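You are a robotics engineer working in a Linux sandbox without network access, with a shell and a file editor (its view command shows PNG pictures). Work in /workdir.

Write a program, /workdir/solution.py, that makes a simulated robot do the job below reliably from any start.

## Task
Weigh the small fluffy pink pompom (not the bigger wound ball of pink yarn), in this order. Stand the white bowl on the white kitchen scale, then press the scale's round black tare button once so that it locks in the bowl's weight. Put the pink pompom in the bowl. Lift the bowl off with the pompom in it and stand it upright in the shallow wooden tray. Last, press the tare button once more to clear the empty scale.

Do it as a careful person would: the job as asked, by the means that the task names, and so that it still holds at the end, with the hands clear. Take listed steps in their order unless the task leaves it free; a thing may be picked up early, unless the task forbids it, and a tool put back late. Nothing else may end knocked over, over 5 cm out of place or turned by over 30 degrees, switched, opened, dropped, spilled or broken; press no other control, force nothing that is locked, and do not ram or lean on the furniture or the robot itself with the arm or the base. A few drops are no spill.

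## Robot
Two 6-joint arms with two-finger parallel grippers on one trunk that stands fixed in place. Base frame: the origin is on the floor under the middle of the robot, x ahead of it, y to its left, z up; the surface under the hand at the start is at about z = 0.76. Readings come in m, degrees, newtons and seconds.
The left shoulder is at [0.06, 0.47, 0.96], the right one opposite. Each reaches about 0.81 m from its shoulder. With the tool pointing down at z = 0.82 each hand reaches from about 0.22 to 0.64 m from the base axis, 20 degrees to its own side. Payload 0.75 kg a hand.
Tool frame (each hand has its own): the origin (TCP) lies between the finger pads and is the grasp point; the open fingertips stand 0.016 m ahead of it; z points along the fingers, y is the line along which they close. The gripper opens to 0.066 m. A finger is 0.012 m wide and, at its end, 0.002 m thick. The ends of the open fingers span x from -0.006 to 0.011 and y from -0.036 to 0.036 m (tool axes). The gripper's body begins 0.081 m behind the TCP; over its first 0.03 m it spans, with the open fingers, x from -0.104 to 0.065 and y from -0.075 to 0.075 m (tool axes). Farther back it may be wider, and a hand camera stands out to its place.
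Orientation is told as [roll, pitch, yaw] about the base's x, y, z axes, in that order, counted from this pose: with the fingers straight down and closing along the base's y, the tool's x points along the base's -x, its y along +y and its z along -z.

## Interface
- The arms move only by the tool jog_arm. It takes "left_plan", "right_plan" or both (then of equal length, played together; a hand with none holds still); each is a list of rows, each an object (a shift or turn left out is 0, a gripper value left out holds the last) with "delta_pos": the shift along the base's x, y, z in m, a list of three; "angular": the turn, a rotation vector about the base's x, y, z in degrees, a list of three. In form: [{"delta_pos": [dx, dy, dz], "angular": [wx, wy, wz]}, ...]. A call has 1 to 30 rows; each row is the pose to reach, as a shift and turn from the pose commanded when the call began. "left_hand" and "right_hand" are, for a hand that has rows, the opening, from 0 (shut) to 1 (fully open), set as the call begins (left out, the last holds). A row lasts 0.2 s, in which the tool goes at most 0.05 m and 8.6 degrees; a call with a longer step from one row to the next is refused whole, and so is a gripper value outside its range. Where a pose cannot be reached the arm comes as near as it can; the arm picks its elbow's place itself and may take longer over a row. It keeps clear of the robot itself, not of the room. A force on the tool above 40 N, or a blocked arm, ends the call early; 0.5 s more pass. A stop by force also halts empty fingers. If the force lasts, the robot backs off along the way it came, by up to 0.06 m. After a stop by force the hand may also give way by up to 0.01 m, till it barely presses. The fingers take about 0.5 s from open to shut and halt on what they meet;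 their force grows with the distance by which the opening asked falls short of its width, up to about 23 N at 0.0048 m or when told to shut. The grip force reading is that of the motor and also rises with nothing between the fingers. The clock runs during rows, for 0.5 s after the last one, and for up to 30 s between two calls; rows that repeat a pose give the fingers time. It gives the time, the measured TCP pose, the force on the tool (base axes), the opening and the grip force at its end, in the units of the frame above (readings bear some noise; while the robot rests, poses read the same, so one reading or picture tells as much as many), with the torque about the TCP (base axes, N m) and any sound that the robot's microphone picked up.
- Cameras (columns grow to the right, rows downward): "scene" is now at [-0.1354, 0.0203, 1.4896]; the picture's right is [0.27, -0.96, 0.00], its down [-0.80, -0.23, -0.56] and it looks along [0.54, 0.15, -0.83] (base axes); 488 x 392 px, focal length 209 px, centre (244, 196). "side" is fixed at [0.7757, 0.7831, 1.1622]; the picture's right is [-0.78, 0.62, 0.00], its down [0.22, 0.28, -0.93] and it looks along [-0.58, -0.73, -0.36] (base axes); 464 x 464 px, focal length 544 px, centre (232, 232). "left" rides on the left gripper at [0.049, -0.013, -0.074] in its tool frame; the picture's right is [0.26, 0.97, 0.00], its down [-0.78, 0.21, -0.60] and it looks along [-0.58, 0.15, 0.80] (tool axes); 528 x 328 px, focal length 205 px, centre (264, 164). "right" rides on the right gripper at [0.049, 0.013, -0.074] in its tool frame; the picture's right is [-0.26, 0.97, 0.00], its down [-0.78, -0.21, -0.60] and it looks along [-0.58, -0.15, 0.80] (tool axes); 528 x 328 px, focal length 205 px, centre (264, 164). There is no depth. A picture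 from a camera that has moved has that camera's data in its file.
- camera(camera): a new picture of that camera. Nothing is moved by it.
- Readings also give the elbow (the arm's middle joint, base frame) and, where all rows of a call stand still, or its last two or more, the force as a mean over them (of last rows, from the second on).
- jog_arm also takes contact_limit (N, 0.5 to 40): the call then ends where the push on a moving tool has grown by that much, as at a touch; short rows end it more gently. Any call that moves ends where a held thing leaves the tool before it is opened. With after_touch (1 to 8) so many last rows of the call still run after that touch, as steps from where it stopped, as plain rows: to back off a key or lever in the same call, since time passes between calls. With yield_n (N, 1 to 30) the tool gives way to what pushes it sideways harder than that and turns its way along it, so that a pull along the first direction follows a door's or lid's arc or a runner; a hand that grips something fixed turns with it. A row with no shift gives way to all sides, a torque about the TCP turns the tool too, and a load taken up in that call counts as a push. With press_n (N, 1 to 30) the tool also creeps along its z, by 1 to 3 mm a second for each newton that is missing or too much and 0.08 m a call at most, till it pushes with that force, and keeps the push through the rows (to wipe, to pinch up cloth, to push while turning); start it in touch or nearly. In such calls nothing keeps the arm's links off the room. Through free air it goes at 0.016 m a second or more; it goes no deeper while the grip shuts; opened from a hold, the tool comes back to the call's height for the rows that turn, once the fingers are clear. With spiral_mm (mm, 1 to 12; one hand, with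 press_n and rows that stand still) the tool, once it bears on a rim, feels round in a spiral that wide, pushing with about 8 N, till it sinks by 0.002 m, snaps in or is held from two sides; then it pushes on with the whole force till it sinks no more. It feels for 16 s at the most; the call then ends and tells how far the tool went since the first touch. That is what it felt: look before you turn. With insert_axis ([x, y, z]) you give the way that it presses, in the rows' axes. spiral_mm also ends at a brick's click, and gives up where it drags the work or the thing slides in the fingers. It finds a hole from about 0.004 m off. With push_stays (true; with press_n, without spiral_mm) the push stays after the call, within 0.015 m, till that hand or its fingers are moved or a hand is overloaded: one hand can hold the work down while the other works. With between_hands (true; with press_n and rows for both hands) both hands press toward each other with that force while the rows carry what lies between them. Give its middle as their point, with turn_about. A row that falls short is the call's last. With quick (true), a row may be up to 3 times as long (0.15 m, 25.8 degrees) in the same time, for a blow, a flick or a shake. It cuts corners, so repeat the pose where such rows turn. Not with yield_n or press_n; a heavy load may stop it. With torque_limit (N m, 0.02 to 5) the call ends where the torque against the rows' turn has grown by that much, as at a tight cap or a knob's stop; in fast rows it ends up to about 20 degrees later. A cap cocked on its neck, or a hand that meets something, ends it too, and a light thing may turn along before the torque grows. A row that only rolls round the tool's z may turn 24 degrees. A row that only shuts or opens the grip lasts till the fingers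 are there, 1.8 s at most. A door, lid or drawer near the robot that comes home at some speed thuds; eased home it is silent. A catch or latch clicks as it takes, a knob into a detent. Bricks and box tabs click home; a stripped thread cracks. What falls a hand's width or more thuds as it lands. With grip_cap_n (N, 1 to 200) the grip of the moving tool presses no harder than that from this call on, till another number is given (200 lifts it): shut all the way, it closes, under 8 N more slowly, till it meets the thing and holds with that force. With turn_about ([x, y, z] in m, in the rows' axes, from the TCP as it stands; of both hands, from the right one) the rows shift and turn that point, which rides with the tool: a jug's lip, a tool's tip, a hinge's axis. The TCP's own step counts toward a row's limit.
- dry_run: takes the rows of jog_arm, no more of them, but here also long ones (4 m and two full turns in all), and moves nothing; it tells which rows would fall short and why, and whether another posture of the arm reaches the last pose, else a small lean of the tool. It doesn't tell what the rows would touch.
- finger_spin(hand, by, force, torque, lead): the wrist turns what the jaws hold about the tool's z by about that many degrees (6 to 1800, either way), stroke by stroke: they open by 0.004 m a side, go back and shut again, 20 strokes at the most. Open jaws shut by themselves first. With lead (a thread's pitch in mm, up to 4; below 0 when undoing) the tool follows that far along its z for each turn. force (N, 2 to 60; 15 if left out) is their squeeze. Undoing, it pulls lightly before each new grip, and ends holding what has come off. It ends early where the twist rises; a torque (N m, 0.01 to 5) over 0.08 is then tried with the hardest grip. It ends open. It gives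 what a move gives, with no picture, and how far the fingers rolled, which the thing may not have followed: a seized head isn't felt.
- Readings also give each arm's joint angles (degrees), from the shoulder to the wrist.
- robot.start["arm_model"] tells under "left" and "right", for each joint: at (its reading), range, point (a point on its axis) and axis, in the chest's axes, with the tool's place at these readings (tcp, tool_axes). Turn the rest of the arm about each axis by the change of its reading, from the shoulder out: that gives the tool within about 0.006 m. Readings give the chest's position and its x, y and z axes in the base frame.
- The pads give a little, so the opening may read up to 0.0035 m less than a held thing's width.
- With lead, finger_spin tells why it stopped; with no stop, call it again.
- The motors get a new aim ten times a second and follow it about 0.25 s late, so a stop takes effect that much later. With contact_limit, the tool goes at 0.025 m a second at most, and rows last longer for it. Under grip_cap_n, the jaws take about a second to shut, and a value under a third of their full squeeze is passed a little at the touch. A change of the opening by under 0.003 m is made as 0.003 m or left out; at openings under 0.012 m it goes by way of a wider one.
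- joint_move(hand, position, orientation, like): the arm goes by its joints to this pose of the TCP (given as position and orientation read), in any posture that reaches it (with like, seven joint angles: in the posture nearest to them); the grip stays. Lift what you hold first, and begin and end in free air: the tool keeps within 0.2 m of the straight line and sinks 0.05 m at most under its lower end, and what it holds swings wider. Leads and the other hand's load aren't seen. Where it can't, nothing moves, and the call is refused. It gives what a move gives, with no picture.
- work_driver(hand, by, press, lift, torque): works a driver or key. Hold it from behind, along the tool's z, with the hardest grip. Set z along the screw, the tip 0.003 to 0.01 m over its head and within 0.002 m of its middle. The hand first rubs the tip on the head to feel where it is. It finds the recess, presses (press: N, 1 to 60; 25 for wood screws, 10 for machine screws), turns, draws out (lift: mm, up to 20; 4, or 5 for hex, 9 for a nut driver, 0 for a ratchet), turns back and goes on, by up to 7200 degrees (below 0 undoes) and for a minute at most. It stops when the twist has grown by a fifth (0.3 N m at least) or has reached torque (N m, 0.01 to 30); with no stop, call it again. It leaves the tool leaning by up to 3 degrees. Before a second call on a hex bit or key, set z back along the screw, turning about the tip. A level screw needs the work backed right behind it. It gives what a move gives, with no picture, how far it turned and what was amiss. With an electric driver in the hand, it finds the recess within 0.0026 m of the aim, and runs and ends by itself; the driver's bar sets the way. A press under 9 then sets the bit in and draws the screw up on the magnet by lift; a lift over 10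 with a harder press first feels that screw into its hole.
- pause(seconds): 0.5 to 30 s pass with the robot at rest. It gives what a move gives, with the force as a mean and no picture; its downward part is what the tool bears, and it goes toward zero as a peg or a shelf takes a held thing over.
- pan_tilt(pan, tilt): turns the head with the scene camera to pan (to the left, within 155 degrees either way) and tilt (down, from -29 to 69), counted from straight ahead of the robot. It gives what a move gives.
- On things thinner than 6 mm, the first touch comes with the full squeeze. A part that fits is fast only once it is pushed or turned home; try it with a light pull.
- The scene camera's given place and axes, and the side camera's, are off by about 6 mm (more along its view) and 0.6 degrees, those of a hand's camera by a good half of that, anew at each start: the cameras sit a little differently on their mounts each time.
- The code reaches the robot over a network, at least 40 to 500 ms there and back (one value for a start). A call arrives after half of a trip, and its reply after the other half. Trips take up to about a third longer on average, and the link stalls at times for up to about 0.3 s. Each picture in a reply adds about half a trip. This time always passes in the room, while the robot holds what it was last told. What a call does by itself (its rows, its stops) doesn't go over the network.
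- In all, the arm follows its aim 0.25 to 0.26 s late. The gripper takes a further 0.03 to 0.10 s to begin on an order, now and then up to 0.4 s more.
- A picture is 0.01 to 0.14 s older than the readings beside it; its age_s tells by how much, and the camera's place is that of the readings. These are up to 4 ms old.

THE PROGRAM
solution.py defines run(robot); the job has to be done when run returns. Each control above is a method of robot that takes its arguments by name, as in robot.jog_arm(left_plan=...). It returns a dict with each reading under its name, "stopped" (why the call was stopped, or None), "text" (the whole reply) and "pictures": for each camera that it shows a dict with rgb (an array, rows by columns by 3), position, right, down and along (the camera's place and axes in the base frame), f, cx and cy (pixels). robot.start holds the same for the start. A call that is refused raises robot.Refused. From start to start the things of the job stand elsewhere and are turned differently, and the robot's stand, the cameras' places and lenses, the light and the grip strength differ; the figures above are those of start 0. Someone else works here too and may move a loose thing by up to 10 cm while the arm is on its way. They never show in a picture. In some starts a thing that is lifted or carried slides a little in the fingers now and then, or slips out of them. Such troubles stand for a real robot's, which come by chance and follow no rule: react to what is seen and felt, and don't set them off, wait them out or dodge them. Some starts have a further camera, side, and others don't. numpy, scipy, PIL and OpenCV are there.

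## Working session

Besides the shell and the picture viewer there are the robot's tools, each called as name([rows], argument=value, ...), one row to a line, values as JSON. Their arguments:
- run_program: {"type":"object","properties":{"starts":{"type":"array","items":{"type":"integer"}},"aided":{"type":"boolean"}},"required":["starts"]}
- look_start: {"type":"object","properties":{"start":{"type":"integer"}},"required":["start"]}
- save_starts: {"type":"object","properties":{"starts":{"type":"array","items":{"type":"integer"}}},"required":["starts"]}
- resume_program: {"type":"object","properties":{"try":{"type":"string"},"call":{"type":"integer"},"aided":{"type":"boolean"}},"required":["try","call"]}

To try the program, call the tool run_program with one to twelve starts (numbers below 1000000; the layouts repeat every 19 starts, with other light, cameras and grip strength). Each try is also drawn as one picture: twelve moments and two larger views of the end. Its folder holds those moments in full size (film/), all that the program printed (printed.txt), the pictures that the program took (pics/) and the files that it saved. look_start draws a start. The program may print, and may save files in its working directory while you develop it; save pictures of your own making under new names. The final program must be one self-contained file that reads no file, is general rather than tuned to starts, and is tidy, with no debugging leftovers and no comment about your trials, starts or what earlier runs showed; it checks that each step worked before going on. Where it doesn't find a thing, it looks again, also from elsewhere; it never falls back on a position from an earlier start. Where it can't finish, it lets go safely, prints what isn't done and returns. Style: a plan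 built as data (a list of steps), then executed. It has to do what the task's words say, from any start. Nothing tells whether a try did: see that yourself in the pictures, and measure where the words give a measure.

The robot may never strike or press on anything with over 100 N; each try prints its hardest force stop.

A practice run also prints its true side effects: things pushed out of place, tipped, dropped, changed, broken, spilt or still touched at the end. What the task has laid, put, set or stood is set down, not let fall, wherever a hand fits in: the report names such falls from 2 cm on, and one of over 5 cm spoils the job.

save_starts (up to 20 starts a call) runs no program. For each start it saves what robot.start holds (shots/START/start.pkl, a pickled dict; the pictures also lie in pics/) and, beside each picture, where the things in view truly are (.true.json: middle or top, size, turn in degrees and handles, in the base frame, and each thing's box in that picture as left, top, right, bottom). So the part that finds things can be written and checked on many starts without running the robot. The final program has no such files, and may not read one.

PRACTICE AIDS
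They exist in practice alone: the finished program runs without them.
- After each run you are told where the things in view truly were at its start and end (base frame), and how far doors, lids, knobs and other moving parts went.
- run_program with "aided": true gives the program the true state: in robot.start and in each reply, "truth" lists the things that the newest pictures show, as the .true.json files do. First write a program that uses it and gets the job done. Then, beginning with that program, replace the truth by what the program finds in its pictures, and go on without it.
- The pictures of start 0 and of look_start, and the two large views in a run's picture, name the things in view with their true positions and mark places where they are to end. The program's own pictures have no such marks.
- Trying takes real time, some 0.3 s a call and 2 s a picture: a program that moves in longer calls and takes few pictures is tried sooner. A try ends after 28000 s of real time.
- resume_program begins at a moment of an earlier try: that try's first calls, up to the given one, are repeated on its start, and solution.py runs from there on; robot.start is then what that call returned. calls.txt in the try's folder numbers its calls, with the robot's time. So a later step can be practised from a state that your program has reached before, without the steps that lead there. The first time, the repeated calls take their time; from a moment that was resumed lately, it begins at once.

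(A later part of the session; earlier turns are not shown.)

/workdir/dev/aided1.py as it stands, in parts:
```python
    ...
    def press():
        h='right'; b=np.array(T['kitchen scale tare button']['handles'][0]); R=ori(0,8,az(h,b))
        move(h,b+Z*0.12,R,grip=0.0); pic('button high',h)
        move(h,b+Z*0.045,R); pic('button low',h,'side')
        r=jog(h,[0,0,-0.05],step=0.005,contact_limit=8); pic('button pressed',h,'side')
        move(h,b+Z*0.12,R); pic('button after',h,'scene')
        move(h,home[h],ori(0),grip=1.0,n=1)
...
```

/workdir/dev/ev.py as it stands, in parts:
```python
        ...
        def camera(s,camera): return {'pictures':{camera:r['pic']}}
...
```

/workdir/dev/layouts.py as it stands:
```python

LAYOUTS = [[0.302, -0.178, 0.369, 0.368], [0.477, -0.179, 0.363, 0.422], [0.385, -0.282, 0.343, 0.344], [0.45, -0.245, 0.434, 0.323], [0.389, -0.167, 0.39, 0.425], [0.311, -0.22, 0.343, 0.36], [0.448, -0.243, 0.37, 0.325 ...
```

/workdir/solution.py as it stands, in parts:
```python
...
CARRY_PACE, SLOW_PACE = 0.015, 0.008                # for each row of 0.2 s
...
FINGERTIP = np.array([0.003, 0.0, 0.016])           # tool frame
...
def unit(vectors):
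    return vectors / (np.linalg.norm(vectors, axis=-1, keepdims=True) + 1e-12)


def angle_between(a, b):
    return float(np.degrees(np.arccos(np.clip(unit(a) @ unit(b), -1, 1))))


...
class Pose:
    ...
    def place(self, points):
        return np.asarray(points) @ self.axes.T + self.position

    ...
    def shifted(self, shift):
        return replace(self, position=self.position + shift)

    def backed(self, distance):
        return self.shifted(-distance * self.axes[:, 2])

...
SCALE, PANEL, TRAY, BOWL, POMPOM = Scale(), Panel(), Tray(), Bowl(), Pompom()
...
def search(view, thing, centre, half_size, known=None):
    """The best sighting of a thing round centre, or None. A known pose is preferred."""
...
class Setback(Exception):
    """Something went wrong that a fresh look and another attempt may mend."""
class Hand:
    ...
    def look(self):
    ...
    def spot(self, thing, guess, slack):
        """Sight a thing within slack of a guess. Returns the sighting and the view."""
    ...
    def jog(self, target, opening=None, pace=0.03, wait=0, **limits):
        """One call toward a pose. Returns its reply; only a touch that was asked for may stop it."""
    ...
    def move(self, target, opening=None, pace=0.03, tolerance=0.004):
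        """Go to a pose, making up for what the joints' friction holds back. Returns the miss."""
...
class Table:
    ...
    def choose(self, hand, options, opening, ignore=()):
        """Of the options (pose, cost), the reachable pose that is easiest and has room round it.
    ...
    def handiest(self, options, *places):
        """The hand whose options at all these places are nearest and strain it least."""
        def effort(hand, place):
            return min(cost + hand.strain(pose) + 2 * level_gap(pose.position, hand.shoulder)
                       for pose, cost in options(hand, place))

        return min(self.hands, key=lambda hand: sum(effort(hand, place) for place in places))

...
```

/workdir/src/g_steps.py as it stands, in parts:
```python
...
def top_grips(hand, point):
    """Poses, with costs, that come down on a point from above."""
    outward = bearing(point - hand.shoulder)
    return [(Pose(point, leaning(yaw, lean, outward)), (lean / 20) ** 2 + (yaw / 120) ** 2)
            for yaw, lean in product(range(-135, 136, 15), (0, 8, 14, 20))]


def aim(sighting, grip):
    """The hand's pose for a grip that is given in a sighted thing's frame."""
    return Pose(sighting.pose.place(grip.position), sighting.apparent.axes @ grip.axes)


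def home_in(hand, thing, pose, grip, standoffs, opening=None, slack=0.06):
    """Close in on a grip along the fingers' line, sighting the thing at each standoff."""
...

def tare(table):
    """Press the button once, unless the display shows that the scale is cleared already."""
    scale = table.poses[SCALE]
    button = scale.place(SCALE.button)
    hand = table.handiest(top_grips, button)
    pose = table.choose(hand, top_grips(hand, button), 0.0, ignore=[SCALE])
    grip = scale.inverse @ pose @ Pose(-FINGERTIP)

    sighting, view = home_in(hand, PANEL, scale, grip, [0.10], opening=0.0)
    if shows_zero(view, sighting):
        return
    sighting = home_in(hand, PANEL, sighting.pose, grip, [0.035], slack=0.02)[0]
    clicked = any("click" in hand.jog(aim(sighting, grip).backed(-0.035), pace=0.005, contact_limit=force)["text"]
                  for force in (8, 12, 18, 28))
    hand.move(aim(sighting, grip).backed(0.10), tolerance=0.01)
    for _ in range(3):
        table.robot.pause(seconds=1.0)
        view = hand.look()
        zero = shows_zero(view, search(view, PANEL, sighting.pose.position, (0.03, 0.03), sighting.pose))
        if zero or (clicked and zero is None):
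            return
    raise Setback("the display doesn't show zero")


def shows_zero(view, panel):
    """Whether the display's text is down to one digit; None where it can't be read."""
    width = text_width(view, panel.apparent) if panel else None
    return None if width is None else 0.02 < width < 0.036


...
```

```bash
cd /workdir && cat src/a_head.py src/b_things.py src/c_view.py
```

```text
"""Weigh the pink pompom: bowl on the scale, tare, pompom in, bowl to the tray, tare.

The things are found by fitting their outlines to the edges in a picture. The
scene camera tells roughly where they stand; the hand cameras then measure them
against the fingers, because the arms' own readings are too coarse for that.
All lengths are in metres, all angles in degrees.
"""
from copy import copy
from dataclasses import dataclass, field, replace
from itertools import pairwise, product

import cv2
import numpy as np
from scipy.ndimage import map_coordinates
from scipy.spatial.transform import Rotation

TABLE = 0.76
UP = np.array([0.0, 0.0, 1.0])
FINGERS_DOWN = np.diag([-1.0, 1.0, -1.0])
FULL_OPENING = 0.066
ARM, WRIST = 0.606, 0.2                             # shoulder to wrist when stretched; wrist to TCP
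RIM_OPENING, IN_BOWL_OPENING = 0.046, 0.050
FULL_GRIP, SOFT_GRIP = 200, 5                       # newtons at most
CARRY_PACE, SLOW_PACE = 0.015, 0.008                # for each row of 0.2 s
LEAST_TILT = 10                                     # below this the bowl counts as upright
STRETCH = 0.035                                     # of a carry, between checks of the grip
FINGERTIP = np.array([0.003, 0.0, 0.016])           # tool frame


# ------------------------------------------------------------------ geometry

def turn(vector):
    """Matrix of a rotation vector."""
    return Rotation.from_rotvec(np.array(vector, float), degrees=True).as_matrix()


def turn_vector(matrix):
    return Rotation.from_matrix(matrix).as_rotvec(degrees=True)


def heading(angle):
    """Level unit vectors at these angles from the base's x."""
    angle = np.radians(angle)
    return np.stack([np.cos(angle), np.sin(angle), 0 * angle], axis=-1)


def bearing(vector):
    return float(np.degrees(np.arctan2(vector[1], vector[0])))


def length(vector):
    return float(np.linalg.norm(vector))


def unit(vectors):
    return vectors / (np.linalg.norm(vectors, axis=-1, keepdims=True) + 1e-12)


def angle_between(a, b):
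    return float(np.degrees(np.arccos(np.clip(unit(a) @ unit(b), -1, 1))))


def leaning(yaw, lean, toward):
    """Tool axes with the fingers down, turned by yaw, their tips swung toward a bearing."""
    return turn(lean * heading(toward - 90)) @ turn(yaw * UP) @ FINGERS_DOWN


def level_gap(a, b):
    return length((a - b)[:2])


def ring(centre, radius, count):
    """Points and tangents of a level circle, anticlockwise."""
    angles = np.arange(count) * 360 / count
    return np.add(centre, radius * heading(angles)), heading(angles + 90)


def frame(centre, size, count, corner=0.0):
    """Points and tangents of a level rectangle with round corners, anticlockwise."""
    points, tangents = [], []
    for side in range(4):
        out, along = heading(90.0 * side), heading(90.0 * side + 90)
        depth, span = size[side % 2] / 2, size[1 - side % 2] / 2 - corner
        steps = max(2, round(count * span / sum(size)))
        for share in (np.arange(steps) + 0.5) / steps * 2 - 1:
            points.append(depth * out + share * span * along)
            tangents.append(along)
        for angle in (90.0 * side + 22, 90.0 * side + 68) if corner else ():
            points.append((depth - corner) * out + span * along + corner * heading(angle))
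            tangents.append(heading(angle + 90))
    return np.add(centre, points), np.array(tangents)


def inverted(edge):
    return edge[0], -edge[1]


def joined(*edges):
    return tuple(np.concatenate(part) for part in zip(*edges))


def box_distance(points, size, height):
    """Distance of points from an upright box that stands on the origin."""
    beyond = np.abs(points - [0, 0, height / 2]) - np.array([*size, height]) / 2
    return np.linalg.norm(np.maximum(beyond, 0), axis=1) + np.minimum(beyond.max(axis=1), 0)


@dataclass
class Pose:
    position: np.ndarray
    axes: np.ndarray = field(default_factory=lambda: np.eye(3))

    def place(self, points):
        return np.asarray(points) @ self.axes.T + self.position

    def local(self, points):
        return (np.asarray(points) - self.position) @ self.axes

    def shifted(self, shift):
        return replace(self, position=self.position + shift)

    def backed(self, distance):
        return self.shifted(-distance * self.axes[:, 2])

    def turned(self, matrix, pivot):
        return Pose(matrix @ (self.position - pivot) + pivot, matrix @ self.axes)

    def righted(self, pivot):
        return self.turned(turn(self.tilt * unit(np.cross(self.axes[:, 2], UP))), pivot)

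    def __matmul__(self, inner):
        return Pose(self.place(inner.position), self.axes @ inner.axes)

    @property
    def inverse(self):
        return Pose(self.local(np.zeros(3)), self.axes.T)

    @property
    def tilt(self):
        return angle_between(self.axes[:, 2], UP)


# ---------------------------------------------------------------- the things
# Each has its origin in the middle of its underside. Its edges are points with
# tangents that have the brighter side on their left, seen from above. Its seat is
# where another thing is to stand on it, give or take the play.

class Scale:
    name = "scale"
    size, height = (0.22, 0.17), 0.018
    yaws, least_score = range(0, 360, 6), 0.72
    seat, play, top = np.array([0.022, 0.0, height]), (0.025, 0.025), size
    button = np.array([-0.086, -0.055, height + 0.003])
    display = np.array([-0.086, 0.0, height])
    edges = joined(frame([0, 0, height - 0.001], size, 56, corner=0.02),
                   inverted(frame(display, (0.024, 0.060), 18)),
                   inverted(ring(button - 0.001 * UP, 0.009, 10)))
    hull = edges[0]

    def distance(self, points):
        return box_distance(points, self.size, self.height)


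class Panel:
    """The scale's end with the display and the button, which the bowl leaves free."""
    name = "scale's button"
    height = Scale.height
    yaws, least_score = Scale.yaws, 0.65
    edges = tuple(part[Scale.edges[0][:, 0] < -0.03] for part in Scale.edges)


class Tray:
    name = "tray"
    size, height = (0.26, 0.17), 0.03
    yaws, least_score = range(0, 180, 4), 0.68
    seat, play, top = np.array([0.0, 0.0, 0.004]), (0.055, 0.016), (0.244, 0.154)
    edges = joined(frame([0, 0, height], size, 56), inverted(frame([0, 0, height], top, 40)))
    hull = edges[0]

    def distance(self, points):
        hollow = box_distance(points - self.seat, self.top, 1.0)
        return np.maximum(box_distance(points, self.size, self.height), -hollow)


class Bowl:
    name = "bowl"
    height = 0.068
    yaws, least_score = (0,), 0.64
    seat, play, top = np.array([0.0, 0.0, 0.008]), (0.048, 0.048), (0.096, 0.096)
    profile = ((0.075, 0.066), (0.0735, 0.057), (0.0705, 0.047), (0.066, 0.037),
               (0.059, 0.027), (0.049, 0.017), (0.032, 0.0))                # radius, height
    edges = ring([0, 0, 0.0665], 0.075, 72)
    hull = np.concatenate([ring([0, 0, z], radius, 36)[0] for radius, z in profile])

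    def silhouette(self, eye):
        """The edges as seen from an eye, to which the wall may show beyond the rim."""
        out, (radii, heights) = heading(np.arange(0, 360, 5.0)), np.array(self.profile).T
        outermost = ((radii - (out @ eye)[:, None]) / (eye[2] - heights)).argmax(axis=1)
        return radii[outermost, None] * out + heights[outermost, None] * UP, self.edges[1]

    def distance(self, points):
        return np.linalg.norm(points[:, None] - self.hull, axis=2).min(axis=1)


class Pompom:
    name = "pompom"
    radius, fluff = 0.02, 0.0225
    height = radius                                 # of its middle, by which it is located
    hull = ring([0, 0, height], radius, 8)[0]

    def distance(self, points):
        return np.linalg.norm(points - self.radius * UP, axis=1) - self.radius


SCALE, PANEL, TRAY, BOWL, POMPOM = Scale(), Panel(), Tray(), Bowl(), Pompom()


def finger_edges(width):
    """Outline of the open fingers as the hand's camera sees it, in the tool frame."""
    edges = []
    for side in (1, -1):
        top, inner = np.array([[0.0083, side * width / 2, 0.016], [-0.0017, side * width / 2, 0.016]])
        for start, way, span, sense in ((top, [0.205, side * 0.43, -1], 0.028, side),
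                                        (inner, [-0.345, side * 0.091, -1], 0.04, -side),
                                        (inner, [1, 0, 0], 0.008, side)):
            points = start + np.linspace(0.002, span, 10)[:, None] * way
            edges.append((points, np.tile(sense * unit(np.array(way, float)), (10, 1))))
    return joined(*edges)


def finger_sections(width, side):
    """Corners of one finger's cross sections from its tip back, in the tool frame."""
    sections = ((0.016, (-0.002, 0.0085), 0.002), (-0.014, (-0.013, 0.0145), 0.014),
                (-0.028, (-0.018, 0.02), 0.022), (-0.044, (-0.023, 0.023), 0.028),
                (-0.068, (-0.03, 0.023), 0.031))
    return np.array([[(x, side * (width / 2 + y), z) for x, y in product(xs, (0, thickness))]
                     for z, xs, thickness in sections])


def gripper_points(width):
    """Points on the fingers, the gripper's body and the camera, in the tool frame."""
    fingers = [np.linspace(near, far, 3).reshape(-1, 3) for side in (1, -1)
               for near, far in pairwise(finger_sections(width, side))]
    body = product(np.linspace(-0.104, 0.065, 7), np.linspace(-0.075, 0.075, 6), [-0.081])
    camera = product([0.03, 0.07], [-0.03, 0.0, 0.03], [-0.07])
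    return np.concatenate([*fingers, list(body), list(camera)])
# ------------------------------------------------------------------ pictures

class View:
    """A picture, its camera, and which of its pixels the robot leaves free."""

    def __init__(self, picture):
        self.rgb = np.asarray(picture["rgb"], np.float32)
        self.camera = Pose(np.array(picture["position"], float),
                           np.array([picture[k] for k in ("right", "down", "along")], float).T)
        self.focal = picture["f"]
        self.middle = np.array([picture["cx"], picture["cy"]]) - 0.5
        self.free = np.ones(self.rgb.shape[:2], np.uint8)
        self.pivot = None                           # the TCP, where the camera rides on a hand
        self.shade = np.log(cv2.GaussianBlur(self.rgb @ np.float32([0.1, 0.3, 0.6]), (0, 0), 0.8) + 20)
        self.slope = np.gradient(self.shade)[::-1]
        self.two_way = np.zeros_like(self.shade)    # what an edge of the wrong sense is worth

    def lenient(self):
        """The same view, in which either of two white things may be the brighter."""
        view = copy(self)
        view.two_way = 0.7 * (cv2.erode(self.shade, np.ones((5, 5))) > np.percentile(self.shade, 99) - 0.35)
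        return view

    def project(self, points):
        seen = self.camera.local(points)
        return self.middle + self.focal * seen[..., :2] / np.maximum(seen[..., 2:], 0.005)

    def rays(self, pixels):
        across = (np.asarray(pixels) - self.middle) / self.focal
        return unit(np.concatenate([across, np.ones_like(across[..., :1])], -1) @ self.camera.axes.T)

    def at_height(self, ray, height):
        return self.camera.position + ray * (height - self.camera.position[2]) / min(ray[2], -1e-3)

    def normals(self, points, tangents):
        """Unit vectors in the picture that point across edges, to their brighter side."""
        along = unit(self.project(points + 1e-4 * tangents) - self.project(points))
        return np.stack([along[:, 1], -along[:, 0]], axis=1)

    def hide(self, points, margin=3):
        """Mark the convex hull of these points as covered."""
        pixels = np.clip(self.project(points), -5000, 5000).astype(np.int32)
        hull = cv2.convexHull(pixels)
        cv2.fillConvexPoly(self.free, hull, 0)
        cv2.polylines(self.free, [hull], True, 0, 2 * margin)

    def hide_dark(self):
        """Mark as covered what is large and much darker than the table: the arms."""
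        grid = np.array(list(product(np.linspace(0.25, 0.6, 12), np.linspace(-0.5, 0.5, 30), [TABLE])))
        table = np.percentile(self.sample(self.shade, self.project(grid)), 40)
        dark = cv2.morphologyEx((self.shade < table - 0.35).astype(np.uint8), cv2.MORPH_OPEN, np.ones((5, 5)))
        self.free[cv2.dilate(dark, np.ones((5, 5))) > 0] = 0

    def shows(self, pixels):
        column, row = np.moveaxis(np.round(pixels).astype(int), -1, 0)
        rows, columns = self.free.shape
        inside = (column > 1) & (column < columns - 2) & (row > 1) & (row < rows - 2)
        return inside & (self.free[row.clip(0, rows - 1), column.clip(0, columns - 1)] > 0)

    @staticmethod
    def sample(image, pixels):
        return map_coordinates(image, [pixels[..., 1], pixels[..., 0]], order=1, mode="nearest")

    def edges_near(self, points, tangents, reach):
        """For each outline point the picture's matching edge within reach (pixels).

        Returns the edges' pixels, the normals, and weights from 0 (none) to 1 (clear).
        """
        pixels, normals = self.project(points), self.normals(points, tangents)
        steps = np.linspace(-reach - 0.5, reach + 0.5, 2 * round(3 * reach) + 5)
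        probes = pixels[:, None] + steps[:, None] * normals[:, None]
        slope = np.stack([self.sample(part, probes) for part in self.slope], axis=-1)
        rise = (slope * normals[:, None]).sum(axis=-1)
        worth = np.where(rise > 0, 1.0, self.sample(self.two_way, probes))
        rise = np.abs(rise)
        peak = (rise > np.roll(rise, 1, 1)) & (rise >= np.roll(rise, -1, 1)) & self.shows(probes)
        peak &= rise > 0.88 * np.linalg.norm(slope, axis=-1)
        peak[:, [0, -1]] = False
        merit = np.sqrt(rise) * worth * peak * np.exp(-0.5 * (steps / reach) ** 2)
        best = np.arange(len(points)), merit.argmax(axis=1)
        return probes[best], normals, (np.minimum(rise / 0.035, 1) * worth * peak)[best]


def align(view, outline, values, expected, spread, reaches):
    """Vary values until outline(values) lies on the picture's edges.

    Each value is held to what is expected by its spread. Returns the values, the
    share of the visible outline that lies on edges, and the share that is visible.
    """
    values, spread = np.array(values, float), np.array(spread, float)
    for reach in reaches:
        targets, normals, weights = view.edges_near(*outline(values), reach)

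        def misses(trial):
            return ((view.project(outline(trial)[0]) - targets) * normals).sum(axis=1)

        miss = misses(values)
        slopes = np.stack([misses(values + 0.01 * step) - miss for step in np.diag(spread)], 1) / 0.01
        step, noise = np.zeros(len(values)), 0.7 + 0.35 * reach
        for _ in range(4):
            trust = weights / (1 + ((miss + slopes @ step) / (0.6 * noise)) ** 2) / noise ** 2
            step = -np.linalg.solve(slopes.T * trust @ slopes + np.eye(len(values)),
                                    slopes.T * trust @ miss + (values - expected) / spread)
        values += step * spread
    points, tangents = outline(values)
    visible = view.shows(view.project(points))
    weights = view.edges_near(points, tangents, 1.3)[2]
    return values, weights[visible].sum() / max(1, visible.sum()), visible.mean()


def candidates(view, thing, centre, half_size, cell=0.004, count=4):
    """Likely upright poses of a thing whose underside is level with centre."""
    xs, ys = (np.arange(c - h - 0.17, c + h + 0.17, cell) for c, h in zip(centre, half_size))
    grid = np.stack(np.meshgrid(xs, ys, [centre[2] + thing.height], indexing="ij"), -1)[:, :, 0]
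    pixels = view.project(grid)
    shown = view.shows(pixels)
    slope = np.stack(np.gradient(cv2.GaussianBlur(view.sample(view.shade, pixels), (0, 0), 0.7)), -1)
    slope *= shown[..., None] / np.hypot(np.linalg.norm(slope, axis=-1, keepdims=True), 0.05)
    strength = np.linalg.norm(slope, axis=-1)
    answers = []
    for angle in range(0, 360, 15):
        match = np.maximum(slope @ heading(angle)[:2] / (strength + 1e-9), 0) ** 6 * strength
        match = cv2.GaussianBlur(cv2.dilate(match.astype(np.float32), np.ones((3, 3))), (0, 0), 0.8)
        answers.append(np.where(shown, match, 0.3).astype(np.float32))
    border = int(0.17 / cell)
    rows, columns = len(xs) - 2 * border, len(ys) - 2 * border
    scores = np.zeros((len(thing.yaws), rows, columns), np.float32)
    for score, yaw in zip(scores, thing.yaws):
        points, tangents = (part @ turn(yaw * UP).T for part in thing.edges)
        for (row, column), tangent in zip(np.round(points[:, :2] / cell).astype(int) + border, tangents):
            answer = answers[round((bearing(tangent) + 90) / 15) % 24]
            score += answer[row:row + rows, column:column + columns]
    found, gap = [], max(2, round(0.012 / cell))
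    for _ in range(count):
        k, row, column = np.unravel_index(scores.argmax(), scores.shape)
        found.append(Pose(np.array([xs[row + border], ys[column + border], centre[2]]),
                          turn(thing.yaws[k] * UP)))
        scores[max(0, k - 2):k + 3, max(0, row - gap):row + gap + 1, max(0, column - gap):column + gap + 1] = 0
    return found
```

```bash
cd /workdir && cat src/d_fit.py; cat dev/mk.sh; cat dev/press.py; ls dev
```

```text
@dataclass
class Sighting:
    pose: Pose                  # where the thing stands
    apparent: Pose              # the same, with the error in the hand's tilt left in
    score: float
    visible: float

    @property
    def merit(self):
        return (self.score - 0.5) * self.visible

    @property
    def slant(self):
        return self.apparent.axes @ self.pose.axes.T


def fit(view, thing, guess, spread, tries, tilted=False):
    """The best fit of a thing's outline from several starting points round a guess.

    The spread is that of its level place, height, yaw and slant. The slant is put
    down to the hand that bears the camera, unless the thing may be tilted.
    """
    wall_shows = thing is BOWL and (tilted or view.pivot is not None)
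    points, tangents = BOWL.silhouette(guess.local(view.camera.position)) if wall_shows else thing.edges

    def posed(values):
        pose, slant = Pose(values[:3], turn(values[3] * UP) @ guess.axes), turn([*values[4:], 0])
        if tilted or view.pivot is None:
            return [pose.turned(slant, pose.place(thing.height * UP))] * 2
        return pose, pose.turned(slant, view.pivot)

    def outline(values):
        apparent = posed(values)[1]
        return apparent.place(points), tangents @ apparent.axes.T

    expected, spread = np.array([*guess.position, 0, 0, 0]), np.take(spread, [0, 0, 1, 2, 3, 3])
    scatter = np.random.default_rng(0).normal(size=(tries, 6)) * spread * [0.3, 0.3, 1, 0.3, 1, 1]
    scatter[0] = 0
    reaches = (2, 1.5, 1, 1) if view.pivot is None else (18, 13, 9, 6, 4, 3, 2, 1.5, 1.5)
    results = [align(view, outline, expected + offset, expected, spread, reaches) for offset in scatter]
    return best_of(Sighting(*posed(values), *quality) for values, *quality in results)


def best_of(sightings):
    return max(sightings, key=lambda sighting: sighting.merit)


def search(view, thing, centre, half_size, known=None):
    """The best sighting of a thing round centre, or None. A known pose is preferred."""
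    if thing is POMPOM:
        return search_pompom(view, centre, half_size)
    guesses = ([known] if known else []) + candidates(view, thing, centre, half_size)
    spread, tries = ((0.02, 0.006, 10, 0.1), 1) if view.pivot is None else ((0.015, 0.006, 4, 3.5), 6)
    sightings = [fit(view, thing, guess, spread, tries) for guess in guesses]
    best = max(sightings, key=lambda s: s.merit + (0.06 if known and s is sightings[0] else 0))
    if thing is BOWL and best.score < 0.8:          # it may be seen against the white scale
        spread = (*spread[:3], 2 * spread[3])
        best = best_of([best] + [fit(other, BOWL, guess, spread, 2 * tries)
                                 for other, guess in product((view, view.lenient()), guesses)])
    if thing is BOWL and best.score < 0.75 and view.pivot is None:          # or lean on something
        for _ in range(3):
            tipped = best_of(fit(view, BOWL, guess, (0.02, 0.01, 1, 14), 12, tilted=True) for guess in guesses)
            guesses = [tipped.pose]
        if tipped.score > max(0.7, best.score + 0.15) and tipped.pose.tilt >= LEAST_TILT:
            best = tipped
    if best.pose.tilt < LEAST_TILT:
        best.pose = best.pose.righted(best.pose.place(thing.height * UP) if view.pivot is None else view.pivot)
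    return best if best.score > thing.least_score and best.visible > (0.3 if view.pivot is None else 0.2) else None


def pink_balls(view):
    """Direction and distance of each pink patch, taken as a ball of the pompom's size."""
    red, green, blue = np.log(cv2.GaussianBlur(view.rgb, (0, 0), 1.0) + 8).transpose(2, 0, 1)
    pink = (red - green > 0.4) & (blue - green > 0.12) & (red > blue) & (red > 3.4)
    pink = cv2.morphologyEx(pink.astype(np.uint8), cv2.MORPH_CLOSE, np.ones((3, 3)))
    count, labels = cv2.connectedComponents(pink)
    balls = []
    for label in range(1, count):
        patch = (labels == label).astype(np.uint8)
        depth = cv2.distanceTransform(patch, cv2.DIST_L2, 5)
        if depth.max() < 1.9:
            continue
        core = (depth > 0.4 * depth.max()).astype(np.uint8)
        without_tail = patch & (cv2.distanceTransform(1 - core, cv2.DIST_L2, 5) <= 0.4 * depth.max() + 1)
        rays = view.rays(np.argwhere(without_tail)[:, ::-1])
        solid_angles = (rays @ view.camera.axes[:, 2]) ** 3 / view.focal ** 2
        balls.append((unit(solid_angles @ rays), POMPOM.fluff / np.sqrt(solid_angles.sum() / np.pi)))
    return balls


def search_pompom(view, centre, half_size):
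    """The pink ball round centre that is nearest to the pompom's size, or None."""
    sightings = []
    for ray, distance in pink_balls(view):
        middle = view.at_height(ray, centre[2] + POMPOM.radius)
        size = length(middle - view.camera.position) / distance
        if 0.55 < size < 1.3 and (np.abs(middle - centre)[:2] < half_size).all():
            pose = Pose(middle - POMPOM.radius * UP)
            sightings.append(Sighting(pose, pose, score=1 - abs(size - 1), visible=1.0))
    return max(sightings, key=lambda s: s.score, default=None)


def text_width(view, scale):
    """How wide the text on the scale's display is, or None where it doesn't show."""
    across, along = np.linspace(-0.008, 0.008, 17), np.linspace(-0.0285, 0.0285, 58)
    grid = np.stack(np.meshgrid(across, along, [0.0], indexing="ij"), -1)[:, :, 0] + SCALE.display
    pixels = view.project(scale.place(grid))
    shade = view.sample(view.shade, pixels)
    darkness = np.percentile(shade, 75) - shade.min(axis=0)
    if not view.shows(pixels).all() or darkness.max() < 0.15:
        return None
    return float(np.ptp(along[darkness > 0.5 * np.percentile(darkness, 90)]))
cd /workdir; cat src/[a-z]_*.py > dev/sol.py
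if [ "$1" = dev ]; then cat dev/sol.py dev/layouts.py dev/wrap.py > solution.py; echo "FAULTS = {$2}" >> solution.py; fi
if [ "$1" = final ]; then cp dev/sol.py solution.py; fi
import sys,glob,pickle,re,numpy as np
sys.path.insert(0,'/workdir/dev'); import sol as S
from lib import Rof
rows=[]
for d in sorted(sum((glob.glob('/workdir/runs/%s*'%a) for a in sys.argv[1:]),[])):
    try: s,log=pickle.load(open(d+'/rec.pkl','rb'))
    except Exception: continue
    last=None
    for l in open(d+'/trace.txt'):
        m=re.search(r"search scale's button = S\(\[(.*?)\] yaw(\S+)",l)
        if m: last=S.Pose(np.array(m[1].split(),float),S.turn(float(m[2])*S.UP)); n=0
        if 'contact_limit' in l:
            n+=1
            if 'click' in l:
                i=int(l.split()[0]); kw,r=log[i-1][1:]; h='left' if 'left_plan' in kw else 'right'
                P=S.Pose(np.array(r[h+'_position']),Rof(r[h+'_orientation'])); e=(P.place(S.FINGERTIP)-last.place(S.SCALE.button))*1000
                rows.append([*e,P.tilt,n]); 
                if np.hypot(*e[:2])>5 or '-v' in sys.argv: print(d.split('/')[-1],i,h,np.round(e,1),'lean',round(180-P.tilt),'calls',n,r[h+'_ft_force'])
R=np.array(rows); print(len(R),'mean',np.round(R[:,:3].mean(0),1),'sd',np.round(R[:,:3].std(0),1),'lean',np.round(np.percentile(180-R[:,3],[0,50,100])),'calls',np.bincount(R[:,4].astype(int)))
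aided1.py
an.py
an2.py
an3.py
cmp.py
e_absent.py
e_bowl.py
e_btn.py
e_choose.py
e_hand.py
e_hand2.py
e_held.py
e_hold2.py
e_mask.py
e_pom.py
e_ring.py
e_scene.py
e_scene2.py
ev.py
fing.py
fing2.py
layouts.py
lib.py
m1.png
m2.png
mk.sh
mkset.py
mont.py
ov.py
press.py
press2.py
prof.py
sc.py
set.pkl
show.py
sol.py
sol_c.py
sol_d.py
sol_old.py
summ.py
tr.sh
v2.py
vlog.py
wrap.py
```

```bash
cd /workdir && cat dev/wrap.py dev/tr.sh; python3 dev/press.py 01; grep -n -B14 -A6 "click" runs/014_start8/trace.txt | cut -c1-260 | head -90
```

```text
# ---- dev wrapper
import pickle, time, sys, traceback
_run = run
class Rec:
    def __init__(s, robot):
        s.r = robot; s.start = robot.start; s.Refused = robot.Refused; s.log = []; s.f = open('trace.txt', 'w'); s.T = {}
        s.truth(robot.start); s.carries = 0; s.fault = None
        if FAULTS and 'cereal bowl' in s.T:
            k = int(np.argmin([np.hypot(*(np.array(b[:2]) - s.T['cereal bowl']['centre'][:2])) + np.hypot(*(np.array(b[2:]) - s.T['wooden tray']['centre'][:2])) for b in LAYOUTS]))
            s.fault = FAULTS.get(k)
    def truth(s, r):
        for t in r.get('truth', []):
            if t['name'] == 'pompom' and t['top_z'] - t['centre'][2] > 0.026: continue
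            if 'centre' in t: s.T[t['name']] = t
    def say(s, *a): print(*a, file=s.f, flush=True)
    def __getattr__(s, name):
        def call(**kw):
            if name == 'jog_arm' and s.fault:
                h = 'left' if 'left_plan' in kw else 'right'; rows = kw[h + '_plan']; d = np.array(rows[-1]['delta_pos'])
                last = next((x for n, k, x in reversed(s.log) if n == 'jog_arm'), s.start)
                if kw.get(h + '_hand') == 0 and 'grip_cap_n' in kw: s.carries += 1; s.origin = np.array(last[h + '_position'])
                elif s.carries == s.fault[0] and 0.004 < last[h + '_width'] < 0.02 and h + '_hand' not in kw:
                    gone = [np.hypot(*(np.array(last[h + '_position']) + row['delta_pos'] - s.origin)[:2]) for row in rows]
                    if gone[-1] > s.fault[1]:
                        k, s.fault = next(i for i, g in enumerate(gone) if g > s.fault[1]), None
                        s.say('  ## FAULT')
                        call(**{h + '_plan': rows[:k + 1]})
                        still = [{'delta_pos': [0, 0, 0], 'angular': [0, 0, 0]}]
                        call(**{h + '_plan': still * 4, h + '_hand': 0.6})
                        return call(**{h + '_plan': still * 4, h + '_hand': 0.0})
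            r = getattr(s.r, name)(**kw); s.truth(r)
            s.log.append((name, kw, {k: v for k, v in r.items()}))
            if name == 'jog_arm':
                h = 'left' if 'left_plan' in kw else 'right'; row = kw[h + '_plan'][-1]
                extra = [l[:110] for l in r['text'].split('\n') if not l.startswith(('left_', 'right_', 'chest', 'head', 'time_s')) and 'joints allow' not in l]
                s.say(len(s.log), 't%.0f' % r['time_s'], h[0], 'd', np.round(np.array(row['delta_pos']) * 1000).astype(int), np.round(row['angular']).astype(int),
                      {k: v for k, v in kw.items() if 'plan' not in k}, '->', r[h + '_position'], 'F', r[h + '_ft_force'], 'w', r[h + '_width'], round(r[h + '_finger_force']), next((('B', t['centre'], t['tilt']) for t in r.get('truth', []) if t['name'] == 'cereal bowl' and 0.004 < r[h + '_width'] < 0.03), ''), extra or '')
            elif name == 'camera':
                s.say(len(s.log), 'PIC', kw['camera'], [(k[:4], s.T[k]['centre'], s.T[k].get('tilt')) for k in ('cereal bowl', 'pompom', 'wooden tray', 'kitchen scale') if k in s.T])
            elif name == 'dry_run': s.say(len(s.log), 'DRY', r['text'][:100])
            return r
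        return call
def run(robot):
    R = Rec(robot); g = globals()
    def show(o):
        if isinstance(o, Sighting): return 'S(%s yaw%.0f tilt%.0f slant%s s%.2f v%.2f)' % (np.round(o.pose.position, 4), bearing(o.pose.axes[:, 0]), o.pose.tilt, np.round(turn_vector(o.slant)[:2]), o.score, o.visible)
        if isinstance(o, Pose): return 'P(%s %s)' % (np.round(o.position, 4), np.round(Rotation.from_matrix(o.axes @ FINGERS_DOWN).as_euler('xyz', degrees=True)))
        if isinstance(o, (np.ndarray, float)): return str(np.round(o, 4))
        return getattr(o, 'name', None) or (str(o) if o is None or isinstance(o, (bool, np.bool_)) else '')
    def trace(owner, name, args=True):
        f = owner[name] if isinstance(owner, dict) else getattr(owner, name)
        def w(*a, **k):
            try: o = f(*a, **k)
            except Setback as e:
                if name == 'attempt': R.say('  !! SETBACK', e)
                raise
            R.say('   ', name, ' '.join(getattr(x, 'name', '') for x in a).strip(), '=', show(o)); return o
        if isinstance(owner, dict): owner[name] = w
        else: setattr(owner, name, w)
    for n in ('search', 'text_width', 'droop', 'attempt'): trace(g, n)
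    for n in ('choose', 'seat_from', 'seated'): trace(Table, n)
    for n in ('lower', 'calibrate'): trace(Hand, n)
    try: _run(R)
    finally: pickle.dump((robot.start, R.log), open('rec.pkl', 'wb'))
# usage: tr.sh run pattern nlines
grep -A$3 -m1 "$2" /workdir/runs/$1/trace.txt | grep -v "DRY\|search tray\|search scale =" | sed -E "s/\{[^}]*\} //; s/, \('wood.*//; s/\[ +/[/g; s/  +/ /g; s/, None//" | cut -c1-150
010_start10 70 right [ 5.9  1.9 -1.1] lean 10 calls 1 [1.9, 4.8, 1.4]
012_start10 206 right [ 4.9  2.7 -1.3] lean 2 calls 1 [-3.9, -5.0, 0.9]
012_start6 46 right [ 0.7  5.6 -2.7] lean 9 calls 1 [0.5, -0.5, 1.1]
012_start8 92 right [-3.2  4.5 -2.4] lean 8 calls 1 [-2.8, -2.1, -0.6]
012_start8 175 right [-5.4  3.2 -1.9] lean 1 calls 1 [0.0, 0.7, 2.4]
013_start10 48 right [ 6.3  2.3 -0.7] lean 10 calls 1 [-4.2, -5.9, -0.1]
013_start10 172 right [ 5.4 -0.3 -2.3] lean 2 calls 1 [0.5, -1.0, 0.2]
013_start14 62 right [1.7 5.1 0.5] lean 2 calls 1 [-5.0, -8.2, -0.9]
013_start14 172 right [ 3.5  4.1 -0.7] lean 3 calls 1 [-3.3, -5.5, -1.0]
014_start1 46 right [-7.1 -1.9 -1.7] lean 7 calls 1 [-4.2, -4.4, -2.6]
014_start11 167 right [ 3.3  4.1 -2.7] lean 1 calls 1 [-0.8, 0.3, 0.5]
014_start12 158 right [ 2.3 -4.4 -0.8] lean 2 calls 1 [-3.6, -5.4, 0.7]
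014_start13 60 right [ 4.   5.6 -0. ] lean 10 calls 1 [-6.8, -11.8, 0.4]
014_start4 155 left [ 5.  -3.  -2.8] lean 2 calls 2 [4.6, -8.0, 4.2]
014_start8 85 right [-1.5  8.4 -1.2] lean 9 calls 1 [-3.9, -5.4, -0.9]
014_start9 90 right [ 4.5 -3.6 -2.5] lean 9 calls 1 [1.6, 1.2, 1.3]
014_start9 176 right [ 6.   4.2 -2.2] lean 3 calls 2 [0.2, 0.6, 0.6]
53 mean [ 0.5  1.1 -1.8] sd [3.  2.8 0.7] lean [ 0.  3. 10.] calls [ 0 41  7  5]
114-75 DRY every row is in reach
115-    choose right = P([ 0.3379 -0.051   0.781 ] [ 5. -6. 15.])
116-76 t98 r d [  26  355 -168] [ 4 -5 14] {'right_hand': 0.0} -> [0.3245, -0.0713, 0.8997] F [-8.5, -14.7, -1.3] w 0.0 26  
117-77 t98 r d [ 7  8 -4] [1 0 0] {'right_hand': 0.0} -> [0.3309, -0.0611, 0.8947] F [-9.6, -15.0, 0.4] w 0.0 26  
118-78 PIC right [('cere', [0.45, -0.001, 0.812], 0), ('pomp', [0.424, 0.147, 0.78], None), ('wood', [0.381, 0.36, 0.775], 0), ('kitc', [0.43, 0.0, 0.769], 0)]
119-    search scale's button = S([ 0.4277 -0.0123  0.7595] yaw-6 tilt0 slant[1. 1.] s0.96 v1.00)
120-79 t100 r d [  0 -12   1] [ 2  1 -6] {} -> [0.3329, -0.0714, 0.8808] F [11.7, 17.9, -2.5] w 0.0 26  
121-80 t100 r d [-2 -1 15] [ 1  0 -1] {} -> [0.3323, -0.0714, 0.8943] F [8.6, 13.3, -4.2] w 0.0 26  
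122-    text_width  = 0.048
123-81 t102 r d [  3   8 -63] [-1 -1  0] {} -> [0.3366, -0.0639, 0.8519] F [4.6, 2.5, 6.2] w 0.0 26  
124-82 t102 r d [ -2   1 -21] [-2  1  0] {} -> [0.3324, -0.0677, 0.8258] F [-8.8, -15.1, 1.7] w 0.0 25  
125-83 t103 r d [3 4 6] [ 1 -1  0] {} -> [0.3348, -0.0622, 0.831] F [-4.5, -8.1, 2.2] w 0.0 26  
126-84 PIC right [('cere', [0.45, -0.001, 0.812], 0), ('pomp', [0.424, 0.147, 0.78], None), ('wood', [0.381, 0.36, 0.775], 0), ('kitc', [0.43, 0.0, 0.769], 0)]
127-    search scale's button = S([ 0.4334 -0.0168  0.7587] yaw-7 tilt0 slant[2. 1.] s0.89 v0.94)
128:85 t107 r d [ 11   4 -70] [ 2  1 -1] {'contact_limit': 8} -> [0.3413, -0.0542, 0.7946] F [-3.9, -5.4, -0.9] w 0.0 26  ['heard: click', 'stopped in row 12 (right hand): the force on the tool changed by as much as was asked; the commanded pose now ']
129-86 t108 r d [ -6 -22 100] [ 0  1 -1] {} -> [0.3336, -0.0758, 0.8815] F [2.0, 4.8, -7.4] w 0.0 26  
130-87 t109 r d [ 2 -1 13] [ 1 -1  0] {} -> [0.3361, -0.0771, 0.8945] F [1.5, 3.5, -8.1] w 0.0 26  
131-89 PIC right [('cere', [0.45, -0.001, 0.812], 0), ('pomp', [0.424, 0.147, 0.78], None), ('wood', [0.381, 0.36, 0.775], 0), ('kitc', [0.43, -0.001, 0.769], 0)]
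132-    search scale's button = S([ 0.4305 -0.0137  0.7602] yaw-6 tilt0 slant[2. 1.] s0.96 v1.00)
133-    text_width  = 0.047
134-91 PIC right [('cere', [0.45, -0.001, 0.812], 0), ('pomp', [0.424, 0.147, 0.78], None), ('wood', [0.381, 0.36, 0.775], 0), ('kitc', [0.43, -0.001, 0.769], 0)]
--
148-97 DRY every row is in reach
149-    choose right = P([ 0.3385 -0.052   0.781 ] [ 5. -6. 15.])
150-98 t123 r d [  32  352 -165] [ 4 -5 15] {'right_hand': 0.0} -> [0.3318, -0.0705, 0.9005] F [-8.7, -15.1, -0.7] w 0.0 24  
151-99 t124 r d [ 1  6 -4] [0 1 0] {'right_hand': 0.0} -> [0.3335, -0.0637, 0.8965] F [-9.6, -15.6, -1.6] w 0.0 24  
152-100 PIC right [('cere', [0.45, -0.001, 0.812], 0), ('pomp', [0.424, 0.147, 0.78], None), ('wood', [0.381, 0.36, 0.775], 0), ('kitc', [0.43, -0.001, 0.769], 0)]
153-    search scale's button = S([ 0.4281 -0.0132  0.7597] yaw-5 tilt0 slant[2. 1.] s0.98 v1.00)
154-101 t125 r d [ -1 -11  -1] [ 2  2 -5] {} -> [0.3318, -0.0722, 0.8837] F [11.0, 16.1, -2.2] w 0.0 24  
155-102 t126 r d [ 0 -3 12] [ 1 -1 -1] {} -> [0.3315, -0.0749, 0.894] F [11.1, 16.8, -1.4] w 0.0 24  
156-    text_width  = 0.047
157-103 t127 r d [  4  10 -62] [-1 -1  0] {} -> [0.3383, -0.0649, 0.8503] F [2.0, 0.3, 5.7] w 0.0 25  
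158-104 t128 r d [ -3   0 -19] [-2  1  1] {} -> [0.3343, -0.068, 0.8287] F [-5.6, -9.0, 3.2] w 0.0 25  
159-105 t129 r d [1 3 3] [0 0 0] {} -> [0.3347, -0.0651, 0.8296] F [-9.1, -15.5, 2.3] w 0.0 25  
160-106 PIC right [('cere', [0.45, -0.001, 0.812], 0), ('pomp', [0.424, 0.147, 0.78], None), ('wood', [0.381, 0.36, 0.775], 0), ('kitc', [0.43, -0.001, 0.769], 0)]
161-    search scale's button = S([ 0.433  -0.0173  0.7599] yaw-7 tilt0 slant[1. 0.] s0.84 v0.90)
162:107 t131 r d [ 11   6 -67] [ 2  0 -1] {'contact_limit': 8} -> [0.3391, -0.062, 0.7951] F [1.2, 1.8, -1.5] w 0.0 25  ['heard: click', 'stopped in row 9 (right hand): the force on the tool changed by as much as was asked; the commanded pose now l']
163-108 t133 r d [ -4 -14 101] [ 1  0 -1] {} -> [0.3334, -0.0764, 0.8852] F [-1.1, -0.3, -8.1] w 0.0 24  
164-109 t134 r d [ 1  0 11] [ 1 -1  0] {} -> [0.3351, -0.0759, 0.8971] F [1.5, 2.5, -7.3] w 0.0 25  
165-111 PIC right [('cere', [0.45, -0.001, 0.812], 0), ('pomp', [0.424, 0.147, 0.78], None), ('wood', [0.381, 0.36, 0.775], 0), ('kitc', [0.43, -0.001, 0.769], 0)]
166-    search scale's button = S([ 0.4295 -0.0129  0.7607] yaw-6 tilt0 slant[2. 1.] s1.00 v1.00)
167-    text_width  = 0.028
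168-    attempt  = None
--
281-    search pompom = S([0.3897 0.3747 0.76  ] yaw0 tilt0 slant[0. 0.] s0.95 v1.00)
282-    seated bowl tray = True
283-    seated pompom bowl = True
284-183 DRY every row is in reach
285-    choose right = P([ 0.3402 -0.052   0.781 ] [ 0.  0. 15.])
286-184 t230 r d [  38  362 -165] [-2  0 15] {'right_hand': 0.0} -> [0.3402, -0.0585, 0.901] F [-10.9, -17.2, -2.7] w 0.0 26  
287-185 t230 r d [ 3  7 -4] [0 1 0] {'right_hand': 0.0} -> [0.3423, -0.0496, 0.8975] F [-12.5, -17.7, -3.0] w 0.0 26  
288-186 PIC right [('cere', [0.379, 0.361, 0.798], 0), ('pomp', [0.382, 0.36, 0.793], None), ('wood', [0.381, 0.36, 0.775], 0), ('kitc', [0.43, -0.001, 0.769], 0)]
289-    search scale's button = S([ 0.4254 -0.0094  0.7595] yaw-5 tilt0 slant[1. 1.] s1.00 v1.00)
290-    text_width  = 0.048
291-187 t232 r d [ -4  -7 -66] [ 0  0 -5] {} -> [0.3398, -0.0532, 0.8372] F [2.3, 4.0, 5.4] w 0.0 26  
292-188 t233 r d [-2 -3 -6] [0 0 0] {} -> [0.3384, -0.057, 0.8296] F [-3.2, -5.0, 3.6] w 0.0 26  
293-189 PIC right [('cere', [0.379, 0.361, 0.798], 0), ('pomp', [0.382, 0.36, 0.793], None), ('wood', [0.381, 0.36, 0.775], 0), ('kitc', [0.43, -0.001, 0.769], 0)]
294-    search scale's button = S([ 0.4315 -0.0148  0.7588] yaw-6 tilt0 slant[2. 1.] s0.89 v0.90)
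295:190 t236 r d [  5  -2 -68] [ 2  1 -1] {'contact_limit': 8} -> [0.341, -0.059, 0.7941] F [-0.7, -0.7, -0.7] w 0.0 25  ['heard: click', 'stopped in row 10 (right hand): the force on the tool changed by as much as was asked; the commanded pose now ']
296-191 t238 r d [  4  -4 102] [1 1 0] {} -> [0.3446, -0.0647, 0.8794] F [-1.2, -1.2, -8.9] w 0.0 26  
297-192 t238 r d [ 1  2 16] [ 2 -1  0] {} -> [0.3461, -0.0621, 0.8978] F [2.9, 4.9, -5.2] w 0.0 26  
298-194 PIC right [('cere', [0.379, 0.361, 0.798], 0), ('pomp', [0.382, 0.36, 0.793], None), ('wood', [0.381, 0.36, 0.775], 0), ('kitc', [0.43, -0.001, 0.769], 0)]
299-    search scale's button = S([ 0.4286 -0.0104  0.7605] yaw-5 tilt0 slant[2. 2.] s1.00 v1.00)
300-    text_width  = 0.028
301-    attempt  = None
```

```bash
cd /workdir && cp -r src src_bak_014 && python3 - <<'E'
import re
p='src/g_steps.py'; s=open(p).read()
old=s[s.index('def tare(table):'):s.index('def shows_zero')]
new='''def press(hand, panel):
    """Come down on the button in stages, sighting it after each, and push. Returns whether it clicked."""
    def way():
        return panel.place(SCALE.button) - hand.pose.place(FINGERTIP)

    for _ in range(3):
        for standoff in (0.045, 0.028, 0.014):
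            hand.jog(hand.pose.shifted(way()).backed(standoff), pace=SLOW_PACE)
            panel = hand.spot(PANEL, panel, 0.02)[0].pose
        if angle_between(way(), hand.pose.axes[:, 2]) < 20:
            beyond = hand.pose.shifted(way() + 0.03 * unit(way()))
            return any("click" in hand.jog(beyond, pace=0.005, contact_limit=force)["text"]
                       for force in (8, 12, 18, 28))
    raise Setback("the fingertips don't get over the button")


def tare(table):
    """Press the button once, unless the display shows that the scale is cleared already."""
    scale = table.poses[SCALE]
    button = scale.place(SCALE.button)
    hand = table.handiest(top_grips, button)
    pose = table.choose(hand, top_grips(hand, button), 0.0, ignore=[SCALE])
    grip = scale.inverse @ pose @ Pose(-FINGERTIP)

    sighting, view = home_in(hand, PANEL, scale, grip, [0.10], opening=0.0)
    if shows_zero(view, sighting):
        return
    clicked = press(hand, sighting.pose)
    hand.move(aim(sighting, grip).backed(0.10), tolerance=0.01)
    for _ in range(3):
        table.robot.pause(seconds=1.0)
        view = hand.look()
        zero = shows_zero(view, search(view, PANEL, sighting.pose.position, (0.03, 0.03), sighting.pose))
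        if zero or (clicked and zero is None):
            return
    raise Setback("the display doesn't show zero")


'''
open(p,'w').write(s.replace(old,new))
p='dev/wrap.py'; s=open(p).read()
s=s.replace("""            elif name == 'camera':
""","""                if PROBE and 'click' in r['text']:
                    pr = s.r.camera(camera=h); s.log.append(('probe', {'camera': h}, dict(pr)))
            elif name == 'camera':
""")
s=s.replace("_run = run\n","_run = run\nPROBE = True\n")
open(p,'w').write(s)
E
bash dev/mk.sh dev ""; tail -3 solution.py; python3 -c "import ast;ast.parse(open('solution.py').read())"
```

```text
    try: _run(R)
    finally: pickle.dump((robot.start, R.log), open('rec.pkl', 'wb'))
FAULTS = {}
```

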